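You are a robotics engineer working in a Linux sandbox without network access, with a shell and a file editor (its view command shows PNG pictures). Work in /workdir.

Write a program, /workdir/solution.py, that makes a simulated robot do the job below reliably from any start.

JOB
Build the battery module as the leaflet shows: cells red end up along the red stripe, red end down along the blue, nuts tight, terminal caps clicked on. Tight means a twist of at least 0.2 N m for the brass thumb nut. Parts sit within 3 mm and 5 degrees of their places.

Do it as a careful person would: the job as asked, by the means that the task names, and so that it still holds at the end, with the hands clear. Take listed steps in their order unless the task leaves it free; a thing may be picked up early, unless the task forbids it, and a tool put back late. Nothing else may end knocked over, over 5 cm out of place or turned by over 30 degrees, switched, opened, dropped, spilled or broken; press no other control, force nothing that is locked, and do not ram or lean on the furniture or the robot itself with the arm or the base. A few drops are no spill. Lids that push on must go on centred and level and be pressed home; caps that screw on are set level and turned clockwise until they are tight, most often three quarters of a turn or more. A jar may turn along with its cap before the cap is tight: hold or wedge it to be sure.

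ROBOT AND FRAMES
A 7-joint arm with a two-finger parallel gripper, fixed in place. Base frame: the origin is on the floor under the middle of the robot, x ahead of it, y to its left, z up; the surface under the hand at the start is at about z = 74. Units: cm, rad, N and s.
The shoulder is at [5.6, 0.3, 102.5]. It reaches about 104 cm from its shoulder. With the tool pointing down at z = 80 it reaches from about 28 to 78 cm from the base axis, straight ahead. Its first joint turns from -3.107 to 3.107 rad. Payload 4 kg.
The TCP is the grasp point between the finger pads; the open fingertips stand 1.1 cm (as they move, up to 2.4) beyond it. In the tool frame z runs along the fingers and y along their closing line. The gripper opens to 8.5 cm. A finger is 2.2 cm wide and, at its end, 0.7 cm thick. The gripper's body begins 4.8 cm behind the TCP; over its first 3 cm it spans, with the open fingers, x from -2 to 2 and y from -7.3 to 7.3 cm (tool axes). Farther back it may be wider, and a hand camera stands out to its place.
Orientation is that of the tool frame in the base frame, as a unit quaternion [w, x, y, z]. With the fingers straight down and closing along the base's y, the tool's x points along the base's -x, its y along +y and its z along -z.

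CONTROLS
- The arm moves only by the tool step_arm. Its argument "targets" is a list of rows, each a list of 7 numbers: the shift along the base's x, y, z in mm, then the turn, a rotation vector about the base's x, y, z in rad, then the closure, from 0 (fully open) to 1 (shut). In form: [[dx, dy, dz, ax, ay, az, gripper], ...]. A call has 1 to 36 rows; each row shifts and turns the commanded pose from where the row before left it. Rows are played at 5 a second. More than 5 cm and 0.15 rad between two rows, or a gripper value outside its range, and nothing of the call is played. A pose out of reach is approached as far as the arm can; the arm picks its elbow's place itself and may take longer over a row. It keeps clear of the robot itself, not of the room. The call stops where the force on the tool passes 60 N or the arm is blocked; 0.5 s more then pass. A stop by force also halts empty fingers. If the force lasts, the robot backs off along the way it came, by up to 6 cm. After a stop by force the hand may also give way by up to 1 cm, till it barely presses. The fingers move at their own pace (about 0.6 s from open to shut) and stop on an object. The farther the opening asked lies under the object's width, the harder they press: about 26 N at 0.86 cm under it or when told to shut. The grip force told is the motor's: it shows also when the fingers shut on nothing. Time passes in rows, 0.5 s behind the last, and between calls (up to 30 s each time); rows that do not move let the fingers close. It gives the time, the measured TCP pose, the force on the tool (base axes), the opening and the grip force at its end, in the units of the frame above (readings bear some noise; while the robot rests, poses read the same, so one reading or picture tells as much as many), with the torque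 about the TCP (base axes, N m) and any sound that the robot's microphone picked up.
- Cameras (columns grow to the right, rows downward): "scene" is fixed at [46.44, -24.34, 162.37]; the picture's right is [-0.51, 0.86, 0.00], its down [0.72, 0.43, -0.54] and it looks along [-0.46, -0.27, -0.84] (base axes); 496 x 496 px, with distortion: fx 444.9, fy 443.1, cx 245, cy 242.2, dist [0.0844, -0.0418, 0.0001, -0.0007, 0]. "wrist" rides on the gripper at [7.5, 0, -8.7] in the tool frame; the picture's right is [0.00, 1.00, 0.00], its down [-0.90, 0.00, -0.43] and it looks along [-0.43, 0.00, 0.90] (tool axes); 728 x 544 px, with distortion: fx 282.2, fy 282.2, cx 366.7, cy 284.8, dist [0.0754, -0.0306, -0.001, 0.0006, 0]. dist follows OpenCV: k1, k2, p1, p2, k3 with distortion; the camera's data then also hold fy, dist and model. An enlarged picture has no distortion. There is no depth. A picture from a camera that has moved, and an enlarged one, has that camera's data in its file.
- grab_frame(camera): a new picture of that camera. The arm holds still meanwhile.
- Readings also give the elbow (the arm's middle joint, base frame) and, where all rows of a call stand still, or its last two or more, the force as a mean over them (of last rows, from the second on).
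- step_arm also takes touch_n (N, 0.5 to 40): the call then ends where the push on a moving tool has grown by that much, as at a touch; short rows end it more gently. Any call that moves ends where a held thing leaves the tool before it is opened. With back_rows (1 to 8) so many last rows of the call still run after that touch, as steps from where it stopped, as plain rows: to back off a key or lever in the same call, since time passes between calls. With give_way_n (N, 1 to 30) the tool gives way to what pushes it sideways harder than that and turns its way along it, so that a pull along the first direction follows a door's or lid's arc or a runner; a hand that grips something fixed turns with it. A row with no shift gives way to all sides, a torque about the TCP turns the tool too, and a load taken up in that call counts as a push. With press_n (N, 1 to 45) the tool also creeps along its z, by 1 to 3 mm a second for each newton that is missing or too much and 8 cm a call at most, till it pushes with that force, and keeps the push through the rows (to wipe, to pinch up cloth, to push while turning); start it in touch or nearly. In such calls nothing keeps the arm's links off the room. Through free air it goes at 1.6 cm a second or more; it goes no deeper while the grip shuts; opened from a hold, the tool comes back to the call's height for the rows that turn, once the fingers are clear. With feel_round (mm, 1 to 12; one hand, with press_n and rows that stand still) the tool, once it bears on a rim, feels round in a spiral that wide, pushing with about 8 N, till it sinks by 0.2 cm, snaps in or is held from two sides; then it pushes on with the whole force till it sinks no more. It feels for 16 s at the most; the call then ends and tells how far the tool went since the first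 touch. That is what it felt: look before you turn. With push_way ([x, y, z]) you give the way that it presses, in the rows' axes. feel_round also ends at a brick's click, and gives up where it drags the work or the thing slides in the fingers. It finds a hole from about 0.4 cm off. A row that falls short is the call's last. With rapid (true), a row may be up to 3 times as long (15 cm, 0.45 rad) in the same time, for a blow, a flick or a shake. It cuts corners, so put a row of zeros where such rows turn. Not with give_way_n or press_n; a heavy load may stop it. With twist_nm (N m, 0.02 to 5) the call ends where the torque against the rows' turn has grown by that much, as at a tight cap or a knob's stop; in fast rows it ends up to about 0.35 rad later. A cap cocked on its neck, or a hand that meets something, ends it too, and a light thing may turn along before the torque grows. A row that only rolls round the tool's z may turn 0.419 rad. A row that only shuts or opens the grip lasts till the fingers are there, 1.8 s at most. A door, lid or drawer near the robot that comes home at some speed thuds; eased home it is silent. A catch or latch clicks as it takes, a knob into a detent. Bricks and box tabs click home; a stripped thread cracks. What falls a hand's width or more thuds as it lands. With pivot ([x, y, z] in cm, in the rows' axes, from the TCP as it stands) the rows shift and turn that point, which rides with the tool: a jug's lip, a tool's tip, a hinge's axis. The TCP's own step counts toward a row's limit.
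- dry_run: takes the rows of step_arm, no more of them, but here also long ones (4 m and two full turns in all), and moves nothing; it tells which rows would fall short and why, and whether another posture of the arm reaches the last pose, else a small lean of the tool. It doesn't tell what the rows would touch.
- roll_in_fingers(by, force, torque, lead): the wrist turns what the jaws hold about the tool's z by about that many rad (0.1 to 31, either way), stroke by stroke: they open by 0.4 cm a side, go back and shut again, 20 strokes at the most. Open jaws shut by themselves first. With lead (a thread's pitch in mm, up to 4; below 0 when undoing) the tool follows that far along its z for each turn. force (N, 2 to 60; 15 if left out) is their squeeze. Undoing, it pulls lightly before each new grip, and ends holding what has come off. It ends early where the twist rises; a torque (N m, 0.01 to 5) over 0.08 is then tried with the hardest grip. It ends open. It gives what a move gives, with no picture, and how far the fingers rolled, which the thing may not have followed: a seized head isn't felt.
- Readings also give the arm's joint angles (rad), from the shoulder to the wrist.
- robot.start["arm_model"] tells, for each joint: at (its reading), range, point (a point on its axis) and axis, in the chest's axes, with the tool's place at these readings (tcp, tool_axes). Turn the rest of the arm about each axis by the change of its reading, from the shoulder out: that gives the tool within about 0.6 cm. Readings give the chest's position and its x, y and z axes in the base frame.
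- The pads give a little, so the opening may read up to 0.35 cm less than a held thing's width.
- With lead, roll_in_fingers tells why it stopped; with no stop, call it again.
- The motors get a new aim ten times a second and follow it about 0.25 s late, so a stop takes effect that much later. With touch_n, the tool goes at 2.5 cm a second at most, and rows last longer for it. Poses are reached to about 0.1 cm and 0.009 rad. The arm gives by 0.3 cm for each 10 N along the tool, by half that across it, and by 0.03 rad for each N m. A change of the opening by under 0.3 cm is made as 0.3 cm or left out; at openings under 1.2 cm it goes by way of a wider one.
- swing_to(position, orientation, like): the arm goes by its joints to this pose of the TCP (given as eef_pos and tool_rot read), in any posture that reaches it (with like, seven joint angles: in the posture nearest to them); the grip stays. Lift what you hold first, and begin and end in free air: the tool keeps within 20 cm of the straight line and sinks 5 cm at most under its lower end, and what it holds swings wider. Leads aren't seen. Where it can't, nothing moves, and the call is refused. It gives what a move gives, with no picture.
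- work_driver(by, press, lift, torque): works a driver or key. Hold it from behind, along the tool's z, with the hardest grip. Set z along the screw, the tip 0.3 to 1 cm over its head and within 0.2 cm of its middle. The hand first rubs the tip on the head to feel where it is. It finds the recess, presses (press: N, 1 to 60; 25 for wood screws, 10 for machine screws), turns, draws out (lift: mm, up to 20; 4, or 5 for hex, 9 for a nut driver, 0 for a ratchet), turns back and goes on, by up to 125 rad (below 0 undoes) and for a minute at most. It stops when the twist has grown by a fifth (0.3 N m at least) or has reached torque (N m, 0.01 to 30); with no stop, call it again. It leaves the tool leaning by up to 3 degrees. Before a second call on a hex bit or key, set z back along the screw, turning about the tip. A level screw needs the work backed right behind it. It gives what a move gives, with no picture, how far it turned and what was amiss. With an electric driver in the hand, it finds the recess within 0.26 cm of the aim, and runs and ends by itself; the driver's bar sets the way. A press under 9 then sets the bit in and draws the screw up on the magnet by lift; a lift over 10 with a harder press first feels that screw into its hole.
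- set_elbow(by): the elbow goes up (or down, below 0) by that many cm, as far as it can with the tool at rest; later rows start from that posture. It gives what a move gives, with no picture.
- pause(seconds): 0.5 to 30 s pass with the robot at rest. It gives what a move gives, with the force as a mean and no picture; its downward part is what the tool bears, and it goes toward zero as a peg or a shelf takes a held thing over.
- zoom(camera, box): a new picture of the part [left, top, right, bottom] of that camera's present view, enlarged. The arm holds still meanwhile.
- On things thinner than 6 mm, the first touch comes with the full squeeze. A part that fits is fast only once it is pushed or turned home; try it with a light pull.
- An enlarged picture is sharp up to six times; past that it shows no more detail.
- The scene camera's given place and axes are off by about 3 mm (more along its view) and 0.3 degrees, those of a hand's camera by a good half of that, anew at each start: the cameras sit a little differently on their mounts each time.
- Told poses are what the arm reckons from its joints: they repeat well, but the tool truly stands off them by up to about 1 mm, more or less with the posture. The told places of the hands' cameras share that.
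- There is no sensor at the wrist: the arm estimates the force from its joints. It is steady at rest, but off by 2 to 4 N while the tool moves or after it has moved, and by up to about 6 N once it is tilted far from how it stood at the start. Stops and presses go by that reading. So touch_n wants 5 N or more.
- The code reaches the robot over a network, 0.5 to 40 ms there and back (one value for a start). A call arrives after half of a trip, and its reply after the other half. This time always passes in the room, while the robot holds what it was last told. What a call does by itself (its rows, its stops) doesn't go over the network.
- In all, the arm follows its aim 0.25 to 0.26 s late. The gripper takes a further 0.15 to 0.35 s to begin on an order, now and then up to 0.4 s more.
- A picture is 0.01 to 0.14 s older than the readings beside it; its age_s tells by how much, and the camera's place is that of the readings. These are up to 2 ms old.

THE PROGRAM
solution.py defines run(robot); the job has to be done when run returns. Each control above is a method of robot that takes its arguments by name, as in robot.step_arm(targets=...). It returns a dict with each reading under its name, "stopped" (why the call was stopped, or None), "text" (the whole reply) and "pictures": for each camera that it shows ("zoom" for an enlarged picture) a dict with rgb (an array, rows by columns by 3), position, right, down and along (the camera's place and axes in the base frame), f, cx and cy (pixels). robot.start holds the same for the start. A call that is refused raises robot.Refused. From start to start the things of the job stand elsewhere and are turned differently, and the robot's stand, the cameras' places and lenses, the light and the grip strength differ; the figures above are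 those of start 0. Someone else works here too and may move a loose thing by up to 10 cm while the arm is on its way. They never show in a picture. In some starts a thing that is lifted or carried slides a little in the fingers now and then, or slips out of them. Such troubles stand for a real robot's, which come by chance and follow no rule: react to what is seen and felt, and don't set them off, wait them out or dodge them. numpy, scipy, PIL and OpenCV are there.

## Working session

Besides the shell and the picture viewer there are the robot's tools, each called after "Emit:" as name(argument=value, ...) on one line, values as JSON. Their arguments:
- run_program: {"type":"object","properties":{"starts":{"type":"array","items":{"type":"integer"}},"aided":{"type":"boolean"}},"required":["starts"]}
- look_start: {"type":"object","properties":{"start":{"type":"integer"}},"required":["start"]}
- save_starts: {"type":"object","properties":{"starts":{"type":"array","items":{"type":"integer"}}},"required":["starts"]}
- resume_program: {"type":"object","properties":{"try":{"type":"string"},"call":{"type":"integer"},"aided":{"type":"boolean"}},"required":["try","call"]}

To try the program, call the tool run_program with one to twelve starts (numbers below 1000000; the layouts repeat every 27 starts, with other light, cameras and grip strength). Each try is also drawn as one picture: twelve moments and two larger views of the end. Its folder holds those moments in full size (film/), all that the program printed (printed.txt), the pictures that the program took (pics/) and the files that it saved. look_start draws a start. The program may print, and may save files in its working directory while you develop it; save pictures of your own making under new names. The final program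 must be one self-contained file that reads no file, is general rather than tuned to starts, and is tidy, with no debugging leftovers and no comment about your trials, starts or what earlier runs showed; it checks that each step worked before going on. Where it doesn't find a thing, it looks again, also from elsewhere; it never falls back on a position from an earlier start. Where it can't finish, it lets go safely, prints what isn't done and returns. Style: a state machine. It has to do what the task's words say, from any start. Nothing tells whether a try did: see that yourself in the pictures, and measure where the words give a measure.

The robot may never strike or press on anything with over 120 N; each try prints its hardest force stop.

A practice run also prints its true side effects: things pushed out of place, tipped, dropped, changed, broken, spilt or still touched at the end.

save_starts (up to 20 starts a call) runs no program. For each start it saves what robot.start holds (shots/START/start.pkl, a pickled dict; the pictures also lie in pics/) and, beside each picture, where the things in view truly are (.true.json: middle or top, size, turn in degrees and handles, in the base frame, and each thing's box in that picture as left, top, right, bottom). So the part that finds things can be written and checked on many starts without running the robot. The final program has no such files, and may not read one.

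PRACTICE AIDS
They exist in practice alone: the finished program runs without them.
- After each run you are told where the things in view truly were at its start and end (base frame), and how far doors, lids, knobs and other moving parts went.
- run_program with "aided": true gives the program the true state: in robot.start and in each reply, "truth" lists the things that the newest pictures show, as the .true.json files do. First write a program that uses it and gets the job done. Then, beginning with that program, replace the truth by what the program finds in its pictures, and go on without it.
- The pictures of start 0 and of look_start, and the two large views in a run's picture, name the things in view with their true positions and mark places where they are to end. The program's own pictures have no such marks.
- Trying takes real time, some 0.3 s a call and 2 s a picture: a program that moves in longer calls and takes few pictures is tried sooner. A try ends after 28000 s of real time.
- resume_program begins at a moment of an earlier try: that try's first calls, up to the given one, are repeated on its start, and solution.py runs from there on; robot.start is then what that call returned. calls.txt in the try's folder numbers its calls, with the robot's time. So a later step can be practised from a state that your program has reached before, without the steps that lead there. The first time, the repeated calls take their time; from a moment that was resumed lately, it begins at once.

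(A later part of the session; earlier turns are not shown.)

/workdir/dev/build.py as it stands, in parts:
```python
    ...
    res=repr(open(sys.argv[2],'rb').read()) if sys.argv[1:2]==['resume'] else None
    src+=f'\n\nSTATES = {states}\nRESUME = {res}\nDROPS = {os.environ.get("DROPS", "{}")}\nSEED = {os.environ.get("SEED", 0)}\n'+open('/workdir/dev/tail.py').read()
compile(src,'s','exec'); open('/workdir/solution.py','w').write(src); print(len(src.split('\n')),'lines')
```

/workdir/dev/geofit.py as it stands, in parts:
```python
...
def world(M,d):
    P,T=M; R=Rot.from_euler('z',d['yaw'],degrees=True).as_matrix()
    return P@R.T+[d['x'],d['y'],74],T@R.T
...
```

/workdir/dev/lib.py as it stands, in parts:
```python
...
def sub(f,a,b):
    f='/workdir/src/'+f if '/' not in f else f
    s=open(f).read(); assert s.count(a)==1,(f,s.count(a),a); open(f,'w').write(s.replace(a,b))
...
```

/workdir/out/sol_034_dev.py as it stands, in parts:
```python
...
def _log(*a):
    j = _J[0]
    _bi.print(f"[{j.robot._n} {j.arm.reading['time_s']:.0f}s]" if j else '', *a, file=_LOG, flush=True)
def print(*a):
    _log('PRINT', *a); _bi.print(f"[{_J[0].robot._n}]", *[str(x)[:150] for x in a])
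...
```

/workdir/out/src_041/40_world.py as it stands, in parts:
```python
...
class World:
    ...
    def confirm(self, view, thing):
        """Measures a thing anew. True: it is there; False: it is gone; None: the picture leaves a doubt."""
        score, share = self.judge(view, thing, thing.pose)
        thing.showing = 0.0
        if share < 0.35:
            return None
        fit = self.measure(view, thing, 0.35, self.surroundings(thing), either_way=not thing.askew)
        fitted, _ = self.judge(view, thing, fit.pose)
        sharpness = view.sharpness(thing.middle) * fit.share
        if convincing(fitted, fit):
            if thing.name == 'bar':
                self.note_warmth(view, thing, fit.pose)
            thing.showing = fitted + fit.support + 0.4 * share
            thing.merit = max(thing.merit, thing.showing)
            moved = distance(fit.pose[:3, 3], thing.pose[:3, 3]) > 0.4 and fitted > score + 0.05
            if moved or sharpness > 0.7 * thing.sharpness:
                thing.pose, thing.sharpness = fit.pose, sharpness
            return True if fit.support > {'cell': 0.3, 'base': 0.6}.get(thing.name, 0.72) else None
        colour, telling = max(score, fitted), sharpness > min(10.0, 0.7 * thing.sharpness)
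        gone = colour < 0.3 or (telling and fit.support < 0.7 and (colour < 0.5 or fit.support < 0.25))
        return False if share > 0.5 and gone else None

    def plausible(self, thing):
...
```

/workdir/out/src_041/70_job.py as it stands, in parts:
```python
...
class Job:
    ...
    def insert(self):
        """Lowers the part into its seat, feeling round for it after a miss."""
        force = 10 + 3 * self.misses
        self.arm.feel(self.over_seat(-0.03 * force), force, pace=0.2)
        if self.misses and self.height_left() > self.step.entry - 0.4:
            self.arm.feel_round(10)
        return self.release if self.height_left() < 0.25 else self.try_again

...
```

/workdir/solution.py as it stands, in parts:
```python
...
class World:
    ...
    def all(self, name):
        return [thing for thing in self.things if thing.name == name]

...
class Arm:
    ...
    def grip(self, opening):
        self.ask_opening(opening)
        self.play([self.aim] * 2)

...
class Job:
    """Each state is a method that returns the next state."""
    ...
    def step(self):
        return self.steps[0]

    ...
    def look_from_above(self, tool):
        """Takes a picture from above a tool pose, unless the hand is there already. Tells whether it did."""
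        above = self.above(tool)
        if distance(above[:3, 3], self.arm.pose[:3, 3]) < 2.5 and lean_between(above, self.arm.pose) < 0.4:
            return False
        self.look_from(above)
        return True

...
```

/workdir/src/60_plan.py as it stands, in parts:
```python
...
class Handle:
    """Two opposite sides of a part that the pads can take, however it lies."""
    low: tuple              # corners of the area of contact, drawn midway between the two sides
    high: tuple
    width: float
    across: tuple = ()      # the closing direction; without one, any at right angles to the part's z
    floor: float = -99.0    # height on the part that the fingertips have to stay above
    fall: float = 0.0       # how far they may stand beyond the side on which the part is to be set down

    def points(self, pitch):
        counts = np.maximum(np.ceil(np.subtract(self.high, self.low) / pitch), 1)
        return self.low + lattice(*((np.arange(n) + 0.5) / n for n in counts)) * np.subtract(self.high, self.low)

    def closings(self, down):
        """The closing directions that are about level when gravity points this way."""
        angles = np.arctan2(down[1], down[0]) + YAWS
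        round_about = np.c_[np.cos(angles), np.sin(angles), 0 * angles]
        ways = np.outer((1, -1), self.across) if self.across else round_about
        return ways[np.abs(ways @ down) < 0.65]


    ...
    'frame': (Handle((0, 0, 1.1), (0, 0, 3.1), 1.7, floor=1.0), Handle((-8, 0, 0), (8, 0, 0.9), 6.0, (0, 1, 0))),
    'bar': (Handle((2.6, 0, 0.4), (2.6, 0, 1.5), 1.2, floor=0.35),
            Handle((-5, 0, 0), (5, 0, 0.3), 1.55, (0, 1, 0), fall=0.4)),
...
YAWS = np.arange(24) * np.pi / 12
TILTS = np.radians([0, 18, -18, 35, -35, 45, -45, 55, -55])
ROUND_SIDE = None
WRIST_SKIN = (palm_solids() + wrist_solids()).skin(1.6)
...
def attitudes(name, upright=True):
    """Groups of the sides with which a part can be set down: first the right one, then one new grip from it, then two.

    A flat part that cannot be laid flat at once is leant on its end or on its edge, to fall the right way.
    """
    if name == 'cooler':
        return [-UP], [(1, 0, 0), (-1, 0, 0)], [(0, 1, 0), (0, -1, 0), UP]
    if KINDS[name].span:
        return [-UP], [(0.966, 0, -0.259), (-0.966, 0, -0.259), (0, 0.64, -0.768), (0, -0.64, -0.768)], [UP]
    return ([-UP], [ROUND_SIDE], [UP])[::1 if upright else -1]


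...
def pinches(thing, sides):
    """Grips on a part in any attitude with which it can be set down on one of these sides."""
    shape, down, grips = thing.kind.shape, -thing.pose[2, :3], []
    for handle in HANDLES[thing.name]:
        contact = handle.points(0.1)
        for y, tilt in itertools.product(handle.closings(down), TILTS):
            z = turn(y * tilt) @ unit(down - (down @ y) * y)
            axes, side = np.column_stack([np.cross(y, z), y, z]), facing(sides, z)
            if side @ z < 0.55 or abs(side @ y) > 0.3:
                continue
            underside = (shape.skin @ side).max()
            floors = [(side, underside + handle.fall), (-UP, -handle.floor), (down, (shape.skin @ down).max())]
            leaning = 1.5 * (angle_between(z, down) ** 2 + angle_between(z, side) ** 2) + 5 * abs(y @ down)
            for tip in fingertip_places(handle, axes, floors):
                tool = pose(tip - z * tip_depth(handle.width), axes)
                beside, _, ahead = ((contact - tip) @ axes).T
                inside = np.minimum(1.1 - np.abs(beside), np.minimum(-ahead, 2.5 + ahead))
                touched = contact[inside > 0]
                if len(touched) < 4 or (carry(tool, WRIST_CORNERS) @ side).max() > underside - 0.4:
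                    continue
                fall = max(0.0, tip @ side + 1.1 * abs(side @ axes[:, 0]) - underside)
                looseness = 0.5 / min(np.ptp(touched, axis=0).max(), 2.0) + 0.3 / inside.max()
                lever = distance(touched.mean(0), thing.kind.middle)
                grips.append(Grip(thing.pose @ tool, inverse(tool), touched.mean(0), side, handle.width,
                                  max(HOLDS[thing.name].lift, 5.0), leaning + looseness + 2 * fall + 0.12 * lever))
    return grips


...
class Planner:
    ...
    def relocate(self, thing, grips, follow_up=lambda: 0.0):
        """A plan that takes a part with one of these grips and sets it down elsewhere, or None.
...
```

```bash
cd /workdir && cat > /tmp/e1.py <<'E'
import sys; sys.path.insert(0,'/workdir/dev')
from lib import sub
f='src/60_plan.py'
sub(f,"(0, 0.64, -0.768), (0, -0.64, -0.768)","(0, 0.743, -0.669), (0, -0.743, -0.669)")
sub(f,"""    fall: float = 0.0       # how far they may stand beyond the side on which the part is to be set down
""","""    fall: float = 0.0       # how far they may stand beyond the side on which the part is to be set down
    tilts: tuple = (0, 18, -18, 35, -35, 45, -45, 55, -55)      # of the fingers, in degrees
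""")
sub(f,"Handle((2.6, 0, 0.4), (2.6, 0, 1.5), 1.2, floor=0.35),","Handle((2.6, 0, 0.4), (2.6, 0, 1.5), 1.2, floor=0.35, tilts=Handle.tilts + (7, -7)),")
sub(f,"TILTS = np.radians([0, 18, -18, 35, -35, 45, -45, 55, -55])\n","")
sub(f,"itertools.product(handle.closings(down), TILTS)","itertools.product(handle.closings(down), np.radians(handle.tilts))")
f='src/40_world.py'
sub(f,"""        return False if share > 0.5 and gone else None
""","""        mirrors_table = thing.name == 'bar' and thing.askew and thing.sure and fit.support > 0.48
        return False if share > 0.5 and gone and not mirrors_table else None
""")
E
python /tmp/e1.py; grep -n TILTS src/*.py; (python /tmp/t2.py plan > /tmp/p.txt 2>&1 &) ; (python /tmp/t2.py conf > /tmp/c.txt 2>&1 &); sed -n 420,720p src/70_job.py; cat dev/build.py
```

```text
        arm.follow([above] * 2 + line(above, entry))
        if arm.feel(tool, 9) and (arm.pose[:3, 3] - tool[:3, 3]) @ way > 0.25:
            raise Setback('the fingers met something on the way down')

    def centre_on(self, thing, grip):
        """Makes sure that the part is between the open fingers, and evens them out."""
        arm, before = self.arm, thing.pose
        fit = self.world.measure(self.eye.wide(), thing, 0.25, self.world.solids(but=[thing]), either_way=False)
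        if fit.share < 0.25:
            return
        if fit.support < 0.4:
            raise Setback('the part is not between the fingers')
        thing.pose = fit.pose
        centred = shifted(grip.tool, (carry(thing.pose, grip.centre) - carry(before, grip.centre)) * (1, 1, 0))
        if distance(arm.pose[:3, 3], centred[:3, 3]) > (0.05 if thing.name == 'nut' else 0.1):
            arm.go(centred, 0.05)

    def squeeze(self, grip):
        arm = self.arm
        arm.grip(grip.width - 1.0)
        if not grip.width - 0.45 < arm.opening < grip.width + 0.2:
            opening = arm.opening
            arm.grip(grip.opening)
            raise Setback(f'the fingers closed to {opening} cm, not on the part')

    def approach(self):
        """Looks at the part from where the hand is to come down, and plans anew until that place holds good."""
        planned, grip = self.plan.thing, self.plan.grip
        if not self.look_from_above(shifted(grip.tool, 4.5 * (grip.way - UP))):
            if planned.name == 'cell' or planned.merit > GOOD_MERIT:
                return self.take
            self.doubt(planned)
            return self.choose
        alike = self.world.all(planned.name)
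        thing = min(alike, key=lambda thing: distance(thing.middle, planned.middle), default=None)
        if thing is None or distance(thing.middle, planned.middle) > 3 or not thing.sure:
            return self.choose
        self.plan = self.plan_for(thing)
        return self.approach if self.plan else self.choose

    def lift(self, thing, grip):
        """Lifts the gripped part. One that is askew may be caught under something, and is lifted by touch."""
        arm = self.arm
        off_centre = carry(inverse(arm.pose) @ thing.pose, grip.centre) - carry(grip.in_hand, grip.centre)
        self.in_hand, self.misses = shifted(grip.in_hand, off_centre * (1, 0, 1)), 0
        self.world.drop([thing])
        self.world.held = thing
        if not thing.askew:
            arm.go(shifted(arm.aim, UP * grip.lift), pace=1.5)
        elif arm.feel(shifted(arm.aim, grip.way * grip.lift), 14):
            self.world.things.append(self.let_go(grip.opening - grip.width))
            raise Setback('the part is caught')

    def take(self):
        thing, grip, arm = self.plan.thing, self.plan.grip, self.arm
        self.fumbles += 1
        try:
            self.reach_down(grip.tool, grip.opening, min(grip.lift + 1.0, 4.5), grip.way)
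            self.centre_on(thing, grip)
            self.squeeze(grip)
            self.lift(thing, grip)
        except Setback:
            if not self.world.held:
                self.doubt(thing)
            arm.play(line(arm.aim, shifted(arm.aim, grip.way * 4.5)))
            raise
        self.fumbles = 0
        return self.bring if self.plan.mounts else self.set_down

    def measure_held(self, view):
        """Measures how the part sits in the fingers: as before, slid or turned. Tells whether it was seen."""
        held, tool, grip = self.world.held, self.arm.pose, self.plan.grip
        self.carry_along()
        ahead = unit(np.cross(tool[:3, 1], -UP))
        axes = np.column_stack([ahead, tool[:3, 1], np.cross(ahead, tool[:3, 1])])
        pivot, blockers = carry(held.pose, grip.centre), self.world.solids(but=[held])
        spin = float(HOLDS[held.name].is_round and held.kind.span > 0)
        lean = 0.02 if held.kind.radius > 2 or held.name == 'cell' else 0.002

        def fitted(slide, pitch, *sigma):
            start = shifted(nudged(held.pose, (0, 0, 0, 0, pitch, 0), pivot, axes)[0], slide)
            return fit_edges(view, held.kind.shape, start, np.array(sigma), blockers, pivot=pivot + slide, axes=axes)

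        fit = fitted(0, 0, 0.012, 0.04, 0.3, lean / 2, lean, 0.004 + 0.03 * spin)
        slides = [(0, 0), (0.9 * axes[:, 2], 0), (-0.9 * tool[:3, :3] @ grip.tool[2, :3], 0)]
        for slide, pitch in slides + [(0, pitch) for pitch in (0.3, -0.3, 0.6, -0.6, 0.9, -0.9)]:
            loose = fitted(slide, pitch, 0.3, 0.05, 0.4, 2 * lean, 0.12, 0.004 + 0.1 * spin)
            fit = loose if loose.support > max(0.42, fit.support) + (0.08 if lean > 0.01 else 0.15) else fit
            if fit.support > 0.55:
                break
        if fit.support < 0.4:
            return False
        held.pose, self.in_hand = fit.pose, inverse(tool) @ fit.pose
        return True

    def let_go(self, play):
        self.arm.grip(self.plan.grip.width + play)
        held, self.world.held = self.world.held, None
        return held

    def set_down(self):
        """Puts the held part down on the table, by touch. Where the fingers have no room, it is let go just above."""
        goal, arm, held = self.plan.goal, self.arm, self.world.held
        self.travel(within_reach(shifted(goal, UP * 4.5) @ inverse(self.in_hand)))
        view = self.eye.wide()
        seen = self.measure_held(view)
        self.world.update(view)
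        others, tool = self.world.solids(but=[held]), goal @ inverse(self.in_hand)
        if others.gap(carry(goal, held.kind.shape.skin)).min() < 0.5:
            raise Setback('the free place is taken')
        rises = [rise for rise in (0, 0.4, 0.8) if hand_room(shifted(tool, UP * (rise + 0.5)), arm.opening, others) > 0]
        if not rises or not np.isfinite(strain(tool, STRETCH + 0.5)):
            raise Setback('the part has turned in the fingers')
        if not arm.feel(shifted(tool, UP * (rises[0] + 0.9)), 9):
            arm.feel(shifted(tool, UP * (rises[0] - 0.2)), 6, pace=0.2)
        as_planned = seen and arm.pose[2, 3] < tool[2, 3] + 0.5 and not held.askew and not self.misses
        self.world.things.append(self.let_go(1.0))
        held.pose, held.sharpness = shifted(goal, UP * (TABLE - carry(goal, held.kind.shape.skin)[:, 2].min())), 0.0
        held.askew = all(abs(rest[2, 2] - goal[2, 2]) > 0.02 for rest in held.kind.rests)
        held.sure = as_planned and not held.askew
        if not held.sure:
            self.lose(held.name, held.pose)
        self.withdraw(8.5)
        return self.choose

    # ---- mounting it

    def over_seat(self, rise=0.0, aside=0.0):
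        """The tool pose that holds the part so far above and beside its seat."""
        return self.site @ at(y=aside, z=rise) @ self.plan.goal @ inverse(self.in_hand)

    def height_left(self):
        return self.arm.pose[2, 3] - self.over_seat()[2, 3]

    def check_grip(self, view):
        """Makes sure that the part can still be seated as it sits in the fingers."""
        if not self.measure_held(view):
            raise Setback('the part was not seen in the fingers')
        tool, held = self.over_seat(), self.world.held
        room = hand_room(tool, self.plan.grip.width + 0.5, self.world.solids(but=[held]))
        askew = held.name == 'nut' and (np.hypot(*self.in_hand[:2, 3]) > 0.16 or tool[2, 2] > -0.9994)
        if askew or room < -0.05 or not np.isfinite(strain(tool, STRETCH + 0.7)):
            raise Setback('the part has shifted in the fingers')

    def bring(self):
        """Carries the part over the module and looks at both."""
        self.site = self.base.pose
        self.travel(within_reach(self.over_seat(max(SAFE_HEIGHT - 0.7 - self.step.place[2], self.step.entry + 1.2))))
        view = self.eye.wide()
        self.check_grip(view)
        self.world.update(view)
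        moved = distance(self.site[:3, 3], self.base.pose[:3, 3]) > 1.0
        self.site = self.base.pose
        return self.bring if moved else self.align

    def align(self):
        """Brings the part to just above its seat, by pictures that show both."""
        step, arm, held = self.step, self.arm, self.world.held
        rise = step.entry + 0.55
        aside = 0.2 * np.sign(step.place[1]) if step.name == 'cell' else 0.0
        arm.go(within_reach(self.over_seat(max(rise, self.height_left()), aside)), 0.07)
        if arm.feel(self.over_seat(rise, aside), 9):
            raise Setback('the part met something above its seat')
        for _ in range(4):
            self.carry_along()
            target = carry(self.site, circle(*step.place[:2], step.place[2] + step.entry, 3.0, 8))
            view = self.eye.close_up(np.vstack(held.solids.hulls(0.6) + [target]))
            self.check_grip(view)
            if not self.locate_module(view):
                raise Setback('the module is not where it was')
            corners = carry(self.in_hand, np.vstack(held.kind.shape.solids.hulls()))
            miss = carry(self.over_seat(rise, aside), corners) - carry(arm.pose, corners)
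            if np.linalg.norm(miss[:, :2], axis=1).max() < 0.15:
                arm.go(self.over_seat(rise), 0.04)
                return self.screw if step.name == 'nut' else self.click_on if 'cap' in step.name else self.insert
            arm.go(self.over_seat(rise, aside), 0.05)
        raise Setback('the part could not be lined up')

    def insert(self):
        """Lowers the part into its seat, feeling round for it after a miss."""
        force = 10 + 3 * self.misses
        self.arm.feel(self.over_seat(-0.03 * force), force, pace=0.2)
        if self.misses and self.height_left() > self.step.entry - 0.4:
            self.arm.feel_round(10)
        return self.release if self.height_left() < 0.25 else self.try_again

    def click_on(self):
        """Presses a cap onto its stud. It is on if it has snapped, or if it holds against a light pull."""
        arm, force = self.arm, 24 + 4 * self.misses
        arm.feel(self.over_seat(-0.055 * force), force, pace=0.2)
        snapped = arm.snapped
        arm.play([arm.pose] * 2)
        return self.release if snapped or arm.snapped or arm.resists_pull() else self.try_again

    def try_again(self):
        self.misses += 1
        self.arm.go(self.over_seat(self.step.entry + 0.55))
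        if self.misses > 2:
            raise Setback('the part does not go in')
        return self.align

    def screw(self):
        """Sets the nut on its post and runs it down to just above the clamp plate."""
        arm, turned = self.arm, 0.0
        arm.feel(self.over_seat(0.35), 6, pace=0.1)
        if self.height_left() > 0.82 and not arm.resists_pull():
            raise Setback('the nut does not go onto its post')
        self.world.held, nut = None, self.world.held
        while turned < RUN_DOWN - 1:
            turned += arm.roll(RUN_DOWN - turned, force=15)
            if 'shut on nothing' in arm.text:
                self.lose(nut.name, self.site @ self.plan.goal)
                raise Setback('the nut has not taken the thread')
            if arm.reading['stopped']:
                break
        self.world.held = nut
        return self.release

    def release(self):
        part = self.let_go(1.2 if self.step.name == 'nut' else 0.55)
        part.pose = self.plan.goal
        self.world.mounted.append(part)
        return self.verify

    def mounted_part(self):
        """The part that sits at the present step's place, or None."""
        return next((part for part in self.world.mounted
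                     if part.name == self.step.name and distance(part.pose[:2, 3], self.step.place[:2]) < 1), None)

    def tighten(self):
        """Turns a nut that is on its post until the twist has shown twice that it is tight."""
        arm, nut = self.arm, self.mounted_part()

        def tool(site):
            tools = [grip.tool for grip in upright_grips(Thing('nut', site @ nut.pose), tilts=(0,))]
            return min(tools, key=lambda T: self.planner.effort(T, 0) + self.step.preference(inverse(site) @ T))

        self.look_from_above(tool(self.base.pose))
        self.reach_down(shifted(tool(self.base.pose), UP * 1.8), 3.8)
        if not self.locate_module(self.eye.wide()):
            raise Setback('the module is not where it was')
        self.reach_down(shifted(tool(self.site), UP * 0.1), 3.8)
        stops = 0
        for twist in NUT_TWISTS:
            arm.roll(3 if stops else 15, force=30, torque=twist)
            stops += arm.twist_reached(twist) >= min(NUT_TWISTS)
            if stops == 2:
                nut.pose = at(*self.step.place)
                return self.verify
            if 'shut on nothing' in arm.text:
                break
        self.check_seated(nut)
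        raise Setback('the nut did not come tight')

    def in_place(self, view, part, least_support):
        """Whether a picture shows a mounted part on its seat. A nut that is not yet tight may stand a little higher."""
        self.locate_module(view)
        seat, sigma = self.site @ part.pose, np.array([0.03, 0.03, 0.25, 0.01, 0.01, 0.005])
        self.world.mounted.remove(part)
        fit = fit_edges(view, part.kind.shape, seat, sigma, self.world.solids())
        self.world.mounted.append(part)
        proud, loose_nut = fit.pose[2, 3] - seat[2, 3], part.name == 'nut' and not self.step.tightens
        if fit.support < least_support or not -0.35 < proud < (0.6 if loose_nut else 0.35):
            return False
        part.pose = shifted(part.pose, UP * max(proud - 0.15, 0) * loose_nut)
        return True

    def second_look(self, part):
        """An enlarged picture of a mounted part, from a new side."""
        edges = carry(self.base.pose @ part.pose, part.kind.shape.edges[::4, :3])
        self.travel(self.planner.vantage(edges))
        return self.eye.close_up(np.vstack([edges - 2.0, edges + 2.0]))

    def check_seated(self, part):
        """Checks in a picture, and in doubt in two more, that a mounted part sits in its place."""
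        if not (self.in_place(self.withdraw(SAFE_HEIGHT + 1.5), part, 0.4)
                or any(self.in_place(self.second_look(part), part, 0.5) for _ in range(2))):
            self.world.mounted.remove(part)
            self.lose(part.name, self.site @ part.pose)
            if self.step.tightens:
                self.steps.insert(0, replace(self.step, label='nut', tightens=False))
            raise Setback(f'the {self.step.label} is not in its place')

    def verify(self):
        self.check_seated(self.mounted_part())
        self.steps.pop(0)
        self.patience, self.planner.shunned, self.planner.visited = PATIENCE, [], []
        return self.choose

    # ---- troubles and the end

    def holds_part(self):
        """Whether the part is still in the fingers. If it is not, the search for it begins."""
        held, plan = self.world.held, self.plan
        if held and (self.arm.opening < plan.grip.width - 0.5 or 'left the tool' in self.arm.text):
            self.carry_along()
            self.world.held = None
            fallen = shifted(held.pose, UP * (TABLE - held.skin[:, 2].min()))
            self.lose(held.name, fallen, *([self.base.pose @ plan.goal] if plan.mounts else []))
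        return self.world.held is not None

"""build.py [final] | [resume SNAPFILE]"""
import glob,sys,re,os
src=''.join(open(f).read() for f in sorted(glob.glob('/workdir/src/*.py')))
if sys.argv[1:2]!=['final']:
    job=src[src.index('class Job'):]
    states=sorted(set(re.findall(r'return self\.(\w+)\b(?![(.\[])',job)+re.findall(r'(?:else|=) self\.(\w+)\b(?![(.\[])',job))&set(re.findall(r'\n    def (\w+)\(self\)',job))-set(re.findall(r'@property\n    def (\w+)',job)))
    res=repr(open(sys.argv[2],'rb').read()) if sys.argv[1:2]==['resume'] else None
    src+=f'\n\nSTATES = {states}\nRESUME = {res}\nDROPS = {os.environ.get("DROPS", "{}")}\nSEED = {os.environ.get("SEED", 0)}\n'+open('/workdir/dev/tail.py').read()
compile(src,'s','exec'); open('/workdir/solution.py','w').write(src); print(len(src.split('\n')),'lines')
```

```bash
cd /workdir && cat dev/tail.py; sed -n 720,800p src/70_job.py; sleep 20; cat /tmp/p.txt /tmp/c.txt
```

```text
# ======== development logging (not part of the final program)
import pickle as _pk, time as _time, traceback as _tb, builtins as _bi
_LOG = open('log.txt', 'w'); _J = [None]
np.set_printoptions(precision=3, suppress=True, linewidth=200)
def _log(*a):
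    j = _J[0]
    _bi.print(f"[{j.robot._n} {j.arm.reading['time_s']:.0f}s]" if j else '', *a, file=_LOG, flush=True)
def print(*a):
    _log('PRINT', *a); _bi.print(f"[{_J[0].robot._n}]", *[str(x)[:150] for x in a])
_NAME = {id(k.shape): n for n, k in KINDS.items()}
_fit_edges = fit_edges; _QUIET = [0]
def _draw(view, items):
    im = np.ascontiguousarray(view.rgb.astype(np.uint8))
    for label, shape, T, bl in items:
        e, _ = edges_in_sight(view, shape, T, bl)
        uv = view.project(carry(T, e[:, :3]))
        for u, v in uv: cv2.circle(im, (int(round(u*16)), int(round(v*16))), 9, (255, 0, 255), -1, cv2.LINE_AA, 4)
        if len(uv) and label: cv2.putText(im, label, (int(uv[:, 0].min()), int(uv[:, 1].min())-2), 0, 0.35, (255, 255, 0), 1, cv2.LINE_AA)
    cv2.imwrite(f'v{view.n:04d}.jpg', im[..., ::-1], [1, 88])
def fit_edges(view, shape, start, sigma, blockers=Solids(), **k):
    f = _fit_edges(view, shape, start, sigma, blockers, **k)
    if not _QUIET[0]:
        ax = k.get('axes', np.eye(3)); piv = k.get('pivot', start[:3, 3]); D = f.pose @ inverse(start)
        _log('   fit', view.n, _NAME.get(id(shape), 'module'), f'sup {f.support:.2f} sh {f.share:.2f} d', (carry(D, piv)-piv) @ ax, 'r', turn_vector(D[:3, :3]) @ ax, 'at', f.pose[:3, 3])
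        view.items.append(('', shape, f.pose, blockers)); _draw(view, view.items)
    return f
def _wrap_eye(name):
    g = getattr(Eye, name)
    def w(self, *a):
        v = g(self, *a); v.n = self.robot._n; v.items = []
        j = _J[0]
        _pk.dump(dict(n=v.n, tool=self.arm.pose, w=self.arm.opening, corr=self.correction, in_hand=j.in_hand, astray=dict(j.world.astray), balance=self.balance, flags=[(t.askew, t.sure) for t in j.world.things], held=j.world.held and j.world.held.name,
                      things=[(t.name, t.pose, t.merit, t.warmths, t.sharpness) for t in j.world.things], mounted=[(t.name, t.pose) for t in j.world.mounted]), _STATE); _STATE.flush()
        return v
    setattr(Eye, name, w)
_STATE = open('state.pkl', 'wb')
_wrap_eye('wide'); _wrap_eye('close_up')
_update = World.update
def _upd(self, view):
    before = {id(t): (t.name, t.middle) for t in self.things}; t0 = _time.process_time()
    _QUIET[0] += 1
    try: _update(self, view)
    finally: _QUIET[0] -= 1
    now = [(t.name, t.middle) for t in self.things]
    odd = [f"{t.name}{t.middle.round(1)}{'A' * t.askew}{'?' * (not t.sure)}z{t.pose[:3, 2].round(2)}m{t.merit:.2f}" for t in self.things if t.askew or not t.sure]
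    gone = [f'{n}{p[:2].round(1)}' for n, p in before.values() if not any(m == n and distance(p, q) < 1 for m, q in now)]
    new = [f'{n}{p[:2].round(1)}' for n, p in now if not any(m == n and distance(p, q) < 1 for m, q in before.values())]
    _log('   update', view.n, f'{_time.process_time()-t0:.1f}s', 'gone', gone, 'new', new, 'missing', {n: self.missing(n) for n in KINDS if self.missing(n)}, *odd)
    view.items += [(t.name + ('v' if t.pose[2, 2] < -.7 else '' if t.pose[2, 2] > .7 else '-'), self.shape_of(t), t.pose, self.solids(but=[t])) for t in self.things]; _draw(view, view.items)
World.update = _upd
_pinpoint = World.pinpoint
def _pin(self, view, thing):
    old = list(self.things); t0 = _time.process_time(); _QUIET[0] += 1
    try: _pinpoint(self, view, thing)
    finally: _QUIET[0] -= 1
    new = [t for t in self.things if t not in old]
    _log('   pinpoint', view.n, f'{_time.process_time()-t0:.1f}s', thing.name, [f"{t.middle.round(2)} askew {t.askew} z{t.pose[:3, 2].round(2)} x{t.pose[:3, 0].round(2)} merit {t.merit:.2f} sup {t.showing:.2f}" for t in new] or 'MIRAGE')
    _draw(view, [(t.name, t.kind.shape, t.pose, self.solids(but=[t])) for t in new])
World.pinpoint = _pin
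# injected drops: DROPS = {label prefix: probability}
_RNG = [None]; _DONE = set()
_travel = Job.travel
def _trav(self, goal):
    held = self.world.held
    if held and DROPS and self.plan.mounts and self.step.label not in _DONE:
        _DONE.add(self.step.label)
        if _RNG[0].random() < max([p for k, p in DROPS.items() if self.step.label.startswith(k)] + [0]):
            poses = self.planner.way(self.arm.aim, goal, self.arm.opening, self.load())
            k = int(_RNG[0].integers(1, len(poses) + 1)); self.arm.play(poses[:k]); _log('INJECT drop', held.name, 'at', self.arm.pose[:3, 3], k, len(poses))
            self.arm.ask_opening(self.plan.grip.width + 1.5); self.arm.play((poses + poses[-1:] * 3)[k:k + 3])
            self.arm.reading = dict(self.arm.reading, text='the held thing left the tool'); raise Setback('injected drop')
    return _travel(self, goal)
Job.travel = _trav
class _Spy:
    def __init__(s, r): s.__dict__['r'] = r
    def __getattr__(s, k):
        a = getattr(s.r, k)
        if k not in ('step_arm', 'roll_in_fingers', 'swing_to', 'pause', 'set_elbow'): return a
        def f(**kw):
            l = a(**kw); rows = kw.get('targets'); o = {x: y for x, y in kw.items() if x not in ('targets', 'position', 'orientation', 'like')}
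            snd = [x for x in l['text'].split('\n') if any(w in x.lower() for w in ('sound', 'click', 'thud', 'hear', 'crack'))]
            _log(' ', k if not rows else f'{len(rows)}r {np.sum(rows, 0)[:3]/10}', o or '', 'p', l['eef_pos'], 'F', l['ft_force'], 'w', l['grip_width'], 'j37', round(l['joint angles'][2], 1), round(l['joint angles'][6], 1), (l['stopped'] or '')[:110], snd or '', {x: y for x, y in l.items() if 'roll' in x or 'strokes' in x} or '', l['text'][-300:] if 'feel_round' in kw else '')
            return l
        return f
def _wrap_state(name):
    g = getattr(Job, name)
    def w(self):
        _log('STATE', name, self.steps[0].label if self.steps else '')
        if name in ('take', 'set_down'): g_ = self.plan.grip; _log('   plan', self.plan.thing.name, 'mounts' if self.plan.mounts else f'to {self.plan.goal[:3, 3].round(1)} side {g_.side.round(2)}', f'cost {self.plan.cost:.2f} w {g_.width} open {g_.opening:.1f} z', g_.tool[:3, 2].round(2), 'way', g_.way.round(2), 'c', g_.centre.round(2))
        if name in ('release', 'screw'): _log('   left %.2f' % self.height_left(), 'in hand', self.in_hand[:3, 3], self.in_hand[:3, 2])
        if name in SNAP and self.steps and self.ready: _pk.dump(_snapshot(self, name), open(f'snap{self.robot._n:04d}.pkl', 'wb'))
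        try: return g(self)
        except (Setback, self.robot.Refused): raise
        except Exception: _log(_tb.format_exc()); _bi.print('BUG', _tb.format_exc()[-500:]); raise
    w.__name__ = name; setattr(Job, name, w)
SNAP = ('choose',)
def _snapshot(j, name):
    T = lambda t: dict(t.__dict__)
    return dict(state=name, n=j.robot._n, things=[T(t) for t in j.world.things], mounted=[T(t) for t in j.world.mounted], astray=j.world.astray, bare=np.packbits(j.world.ground.bare), top=np.packbits(j.world.ground.inland > 0), balance=j.eye.balance,
                corr=j.eye.correction, mount=j.eye.mount, lens={k: v for k, v in j.eye.lens.items() if k != 'rgb'}, bearing=j.bearing, left=[s.label for s in j.steps], row=[s.place[0] for s in j.steps if s.name == 'cell'], closure=j.arm.closure)
for _n in STATES: _wrap_state(_n)
def run(robot):
    if RESUME:
        s = _pk.loads(RESUME); j = Job.__new__(Job); j.robot = _Spy(robot); j.arm = Arm(j.robot); j.arm.closure = s['closure']
        if 'eef_pos' not in robot.start: j.arm.reading = robot.pause(seconds=0.5)
        j.eye = Eye.__new__(Eye); j.eye.__dict__.update(robot=j.robot, arm=j.arm, lens=dict(s['lens'], rgb=np.zeros((544, 728, 3))), mount=s['mount'], correction=s['corr'], balance=s.get('balance'))
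        j.world = w = World(); j.planner = Planner(w, j.arm); w.astray = s.get('astray', {}); w.ground.bare = np.unpackbits(s['bare'])[:w.ground.bare.size].reshape(w.ground.bare.shape) > 0
        w.things = [Thing(**t) for t in s['things']]; w.mounted = [Thing(**t) for t in s['mounted']]
        j.bearing = s['bearing']; j.reset(); j.ready = True; j.steps = [x for x in leaflet_steps(w.one('base').pose) if x.label in s['left']]
        j.survey = getattr(j, s['state']); _J[0] = j; j.look()
    else: j = Job(_Spy(robot))
    _J[0] = j; _RNG[0] = np.random.default_rng(int(abs(robot.start['eef_pos'][0] * 1000 + robot.start['eef_pos'][1] * 77)) + SEED + int(np.asarray(robot.start['pictures']['scene']['rgb']).sum() if not RESUME else 0))
    try: j.run()
    except Exception: _log(_tb.format_exc()); _bi.print(_tb.format_exc()[-900:])
    _log('END')

    def recover(self):
        """Gets the hand clear and looks anew. A part that is still held is set aside, to be taken afresh."""
        holding = self.holds_part()
        if self.arm.wound and abs(self.arm.reading['joint angles'][2]) > 1.2:
            self.rise(20)
            self.arm.swing(self.bearing)
        if not holding:
            self.withdraw()
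            return self.choose if self.world.things else self.survey
        self.rise()
        grip = replace(self.plan.grip, in_hand=self.in_hand)
        plan = self.planner.setting_aside(self.world.held, grip, self.step.red_up)
        if plan is None:
            raise Setback('there is no place to set the part aside')
        self.plan = plan
        return self.set_down

    def give_up(self):
        """Lets go safely and tells what is left."""
        try:
            if self.holds_part():
                self.recover()()
            self.rise(20)
        except (Setback, self.robot.Refused):
            self.arm.play(line(self.arm.aim, shifted(self.arm.aim, -UP * 15), 0.5), touch_n=6)
            self.arm.grip(self.arm.opening + 1.0)
            self.arm.play([shifted(self.arm.aim, UP * 12)])
        print('Not done: ' + ', '.join(step.label for step in self.steps))

    def finish(self):
        self.rise(20)
        print('The module is built.')


def run(robot):
    Job(robot).run()
334 [-0.75  0.64 -0.19] 1s  plan bar [ 47.28 -21.37  74.82] to [ 49.4  -18.38  74.58] side [ 0.    0.74 -0.67] cost 10.89 w 1.2 open 2.6 z [ 0.09 -0.08 -0.99] way [0. 0. 1.] c [2.6 0.  1. ]
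      release z [-0.1   0.71 -0.7 ] x [ 0.09 -0.69 -0.72] pick x [ 0.75 -0.65  0.12]
344 [-0.72  0.62 -0.3 ] 1s  plan bar [ 47.6  -21.25  74.93] to [ 53.34 -15.27  74.58] side [ 0.    0.74 -0.67] cost 12.86 w 1.2 open 2.6 z [ 0.09 -0.08 -0.99] way [-0.09  0.08  0.99] c [2.6  0.   0.95]
      release z [ 0.01  0.79 -0.61] x [0.03 0.61 0.79] pick x [-0.75  0.65 -0.12]
369 [-0.75  0.65 -0.16] 2s  plan bar [ 47.46 -21.34  74.83] to [ 53.43 -15.43  74.58] side [ 0.    0.74 -0.67] cost 10.77 w 1.2 open 2.6 z [ 0.09 -0.08 -0.99] way [0. 0. 1.] c [2.6 0.  1. ]
      release z [-0.15  0.68 -0.72] x [ 0.16 -0.7  -0.7 ] pick x [ 0.75 -0.65  0.12]
500 [-0.74  0.63 -0.25] 1s  plan bar [ 47.47 -21.22  74.86] to [ 49.39 -18.38  74.58] side [ 0.    0.74 -0.67] cost 11.57 w 1.2 open 2.6 z [ 0.09 -0.08 -0.99] way [0. 0. 1.] c [2.6 0.  1. ]
      release z [-0.12  0.75 -0.65] x [ 0.08 -0.65 -0.76] pick x [ 0.75 -0.65  0.12]
525 [-0.88  0.33 -0.35] 2s  plan bar [ 44.67 -20.01  74.93] to [ 50.11 -18.75  74.96] side [-0.02  0.96  0.29] cost 7.68 w 1.2 open 2.6 z [ 0.11 -0.04 -0.99] way [-0.11  0.04  0.99] c [2.6  0.   0.95]
      release z [ 0.05 -0.02 -1.  ] x [ 0.92 -0.38  0.06] pick x [ 0.93 -0.35  0.12]
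549 [-0.88  0.33 -0.35] 1s  plan bar [ 44.65 -20.04  74.91] to [ 50.11 -18.75  74.96] side [-0.02  0.96  0.29] cost 7.68 w 1.2 open 2.6 z [ 0.11 -0.04 -0.99] way [-0.11  0.04  0.99] c [2.6  0.   0.95]
      release z [ 0.05 -0.03 -1.  ] x [ 0.92 -0.38  0.06] pick x [ 0.93 -0.35  0.12]
568 [ 0.94 -0.35 -0.01] 1s  plan bar [ 49.92 -18.94  74.79] to [ 53.34 -14.72  74.58] side [ 0.    0.74 -0.67] cost 10.41 w 1.2 open 2.6 z [-0.11  0.04 -0.99] way [0. 0. 1.] c [2.6 0.  1. ]
      release z [ 0.43  0.4  -0.81] x [0.6  0.55 0.59] pick x [ 0.93 -0.35 -0.12]
575 [-0.94  0.35  0.03] 1s  plan bar [ 50.08 -18.51  74.89] to [ 49.52 -18.53  74.58] side [ 0.    0.74 -0.67] cost 10.09 w 1.2 open 2.6 z [ 0.11 -0.04 -0.99] way [0. 0. 1.] c [2.6  0.   1.05]
      release z [-0.2   0.52 -0.83] x [ 0.33 -0.77 -0.55] pick x [ 0.93 -0.35  0.12]
594 [-0.86  0.36 -0.36] 1s  plan bar [ 50.17 -18.93  74.92] to [ 53.43 -15.32  76.5 ] side [0. 0. 1.] cost 15.85 w 1.2 open 1.9 z [-0.53  0.22 -0.82] way [ 0.53 -0.22  0.82] c [2.6 0.  0.9]
      release z [ 0.26 -0.49 -0.83] x [ 0.39 -0.74  0.55] pick x [ 0.76 -0.32 -0.57]
624 [-0.85  0.37 -0.36] 1s  plan bar [ 50.03 -18.83  74.92] to [ 50.11 -18.75  74.96] side [-0.02  0.96  0.29] cost 7.45 w 1.2 open 2.6 z [ 0.11 -0.05 -0.99] way [-0.11  0.05  0.99] c [2.6  0.   0.95]
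      release z [ 0.04 -0.02 -1.  ] x [ 0.92 -0.38  0.05] pick x [ 0.91 -0.39  0.12]
635 [-0.86  0.37 -0.35] 1s  plan bar [ 50.05 -18.62  74.94] to [ 50.11 -18.75  74.96] side [-0.02  0.96  0.29] cost 7.45 w 1.2 open 2.6 z [ 0.11 -0.05 -0.99] way [-0.11  0.05  0.99] c [2.6  0.   0.95]
      release z [ 0.05 -0.03 -1.  ] x [ 0.92 -0.38  0.06] pick x [ 0.91 -0.4   0.12]
339 score [0.67 1.  ] fit sup 0.66 share 1.00 w 117 fitted [0.3 1. ] sharp 9.3 None
346 score [0.67 1.  ] fit sup 0.66 share 1.00 w 117 fitted [0.25 1.  ] sharp 10.2 None
371 score [0.26 1.  ] fit sup 0.60 share 1.00 w 128 fitted [0.26 1.  ] sharp 12.0 None
505 score [0.66 1.  ] fit sup 0.64 share 1.00 w 117 fitted [0.2 1. ] sharp 9.4 None
527 score [0.39 1.  ] fit sup 0.52 share 1.00 w 117 fitted [0.18 1.  ] sharp 10.2 None
540 score [0.49 1.  ] fit sup 0.61 share 1.00 w 117 fitted [0.28 1.  ] sharp 10.2 None
551 score [0.55 1.  ] fit sup 0.70 share 1.00 w 141 fitted [0.82 1.  ] sharp 13.3 None
570 score [0.28 1.  ] fit sup 0.39 share 1.00 w 202 fitted [0.23 1.  ] sharp 9.8 None
577 score [0.87 1.  ] fit sup 0.80 share 1.00 w 294 fitted [0.65 1.  ] sharp 13.4 True
596 score [0. 0.] fit sup 0.61 share 1.00 w 117 fitted [0.19 1.  ] sharp 10.2 None
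626 score [0. 0.] fit sup 0.64 share 1.00 w 117 fitted [0.28 1.  ] sharp 10.2 None
637 score [0.51 1.  ] fit sup 0.63 share 1.00 w 117 fitted [0.51 1.  ] sharp 10.3 None
```

```bash
cd /workdir && sed -i 's/tilts=Handle.tilts + (7, -7))/tilts=Handle.tilts + (7, -7, 12, -12))/' src/60_plan.py && python dev/build.py && cat >> solution.py <<'E'

_run0 = run
_CYC = [0]
_cg = Job.choose_grip
def _choose_grip(self):
    if self.step.name != 'bar':
        self.steps = [s for s in self.steps if s.label == 'nickel bus bar']
        return self.choose
    bars = self.world.all('bar')
    if len(bars) == 2 and not any(b.askew for b in bars):
        _bi.print('FLAT', _CYC[0], self.robot._n)
        if _CYC[0] == 2: return None
        bar = sorted(bars, key=lambda b: np.median(b.warmths))[_CYC[0]]
        self.plan = self.planner.relocate(bar, pinches(bar, [(0, 0.96, 0.29), (0, -0.96, 0.29)]))
        _CYC[0] += 1; _log('FORCED EDGE', bool(self.plan))
        return self.approach0 if self.plan else self.choose
    return _cg(self)
def _approach0(self):
    self.look_from_above(self.plan.grip.tool); return self.take
_choose_grip.__name__ = 'choose_grip'; Job.choose_grip = _choose_grip; Job.approach0 = _approach0
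_ch = Job.choose
def _choose(self):
    if self.robot._n > 135: _bi.print('OUT OF CALLS'); return None
    if self.ready: self.steps = [s for s in self.steps if s.label == 'nickel bus bar']
    return _ch(self)
_choose.__name__ = 'choose'; Job.choose = _choose
def run(robot):
    _run0(robot)
    raise SystemError('scenario test only, not a solution')
E
timeout 100 python /tmp/t2.py plan | cut -c1-150
```

```text
3035 lines
334 [-0.75  0.64 -0.19] 2s  plan bar [ 47.28 -21.37  74.82] to [ 49.4  -18.38  74.58] side [ 0.    0.74 -0.67] cost 10.89 w 1.2 open 2.6 z [ 0.09 -0.0
      release z [-0.1   0.71 -0.7 ] x [ 0.09 -0.69 -0.72] pick x [ 0.75 -0.65  0.12]
344 [-0.72  0.62 -0.3 ] 2s  plan bar [ 47.6  -21.25  74.93] to [ 49.39 -18.38  74.58] side [ 0.    0.74 -0.67] cost 11.64 w 1.2 open 2.6 z [ 0.16 -0.1
      release z [-0.12  0.73 -0.67] x [ 0.08 -0.67 -0.74] pick x [ 0.74 -0.64  0.21]
369 [-0.75  0.65 -0.16] 2s  plan bar [ 47.46 -21.34  74.83] to [ 53.43 -15.43  74.58] side [ 0.    0.74 -0.67] cost 10.77 w 1.2 open 2.6 z [ 0.09 -0.0
      release z [-0.15  0.68 -0.72] x [ 0.16 -0.7  -0.7 ] pick x [ 0.75 -0.65  0.12]
500 [-0.74  0.63 -0.25] 2s  plan bar [ 47.47 -21.22  74.86] to [ 49.32 -18.21  74.58] side [ 0.    0.74 -0.67] cost 11.55 w 1.2 open 2.6 z [ 0.16 -0.1
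      release z [ 0.07  0.7  -0.71] x [-0.1  -0.71 -0.7 ] pick x [ 0.74 -0.64  0.21]
525 [-0.88  0.33 -0.35] 2s  plan bar [ 44.67 -20.01  74.93] to [ 50.11 -18.75  74.96] side [-0.02  0.96  0.29] cost 7.68 w 1.2 open 2.6 z [ 0.11 -0.04
      release z [ 0.05 -0.02 -1.  ] x [ 0.92 -0.38  0.06] pick x [ 0.93 -0.35  0.12]
549 [-0.88  0.33 -0.35] 1s  plan bar [ 44.65 -20.04  74.91] to [ 50.11 -18.75  74.96] side [-0.02  0.96  0.29] cost 7.68 w 1.2 open 2.6 z [ 0.11 -0.04
      release z [ 0.05 -0.03 -1.  ] x [ 0.92 -0.38  0.06] pick x [ 0.93 -0.35  0.12]
568 [ 0.94 -0.35 -0.01] 2s  plan bar [ 49.92 -18.94  74.79] to [ 53.34 -14.72  74.58] side [ 0.    0.74 -0.67] cost 10.41 w 1.2 open 2.6 z [-0.11  0.0
      release z [ 0.43  0.4  -0.81] x [0.6  0.55 0.59] pick x [ 0.93 -0.35 -0.12]
575 [-0.94  0.35  0.03] 2s  plan bar [ 50.08 -18.51  74.89] to [ 49.52 -18.53  74.58] side [ 0.    0.74 -0.67] cost 10.09 w 1.2 open 2.6 z [ 0.11 -0.0
      release z [-0.2   0.52 -0.83] x [ 0.33 -0.77 -0.55] pick x [ 0.93 -0.35  0.12]
594 [-0.86  0.36 -0.36] 1s  plan bar [ 50.17 -18.93  74.92] to [ 53.43 -15.32  76.5 ] side [0. 0. 1.] cost 15.85 w 1.2 open 1.9 z [-0.53  0.22 -0.82] 
      release z [ 0.26 -0.49 -0.83] x [ 0.39 -0.74  0.55] pick x [ 0.76 -0.32 -0.57]
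624 [-0.85  0.37 -0.36] 1s  plan bar [ 50.03 -18.83  74.92] to [ 50.11 -18.75  74.96] side [-0.02  0.96  0.29] cost 7.45 w 1.2 open 2.6 z [ 0.11 -0.05
      release z [ 0.04 -0.02 -1.  ] x [ 0.92 -0.38  0.05] pick x [ 0.91 -0.39  0.12]
635 [-0.86  0.37 -0.35] 1s  plan bar [ 50.05 -18.62  74.94] to [ 50.11 -18.75  74.96] side [-0.02  0.96  0.29] cost 7.45 w 1.2 open 2.6 z [ 0.11 -0.05
      release z [ 0.05 -0.03 -1.  ] x [ 0.92 -0.38  0.06] pick x [ 0.91 -0.4   0.12]
```

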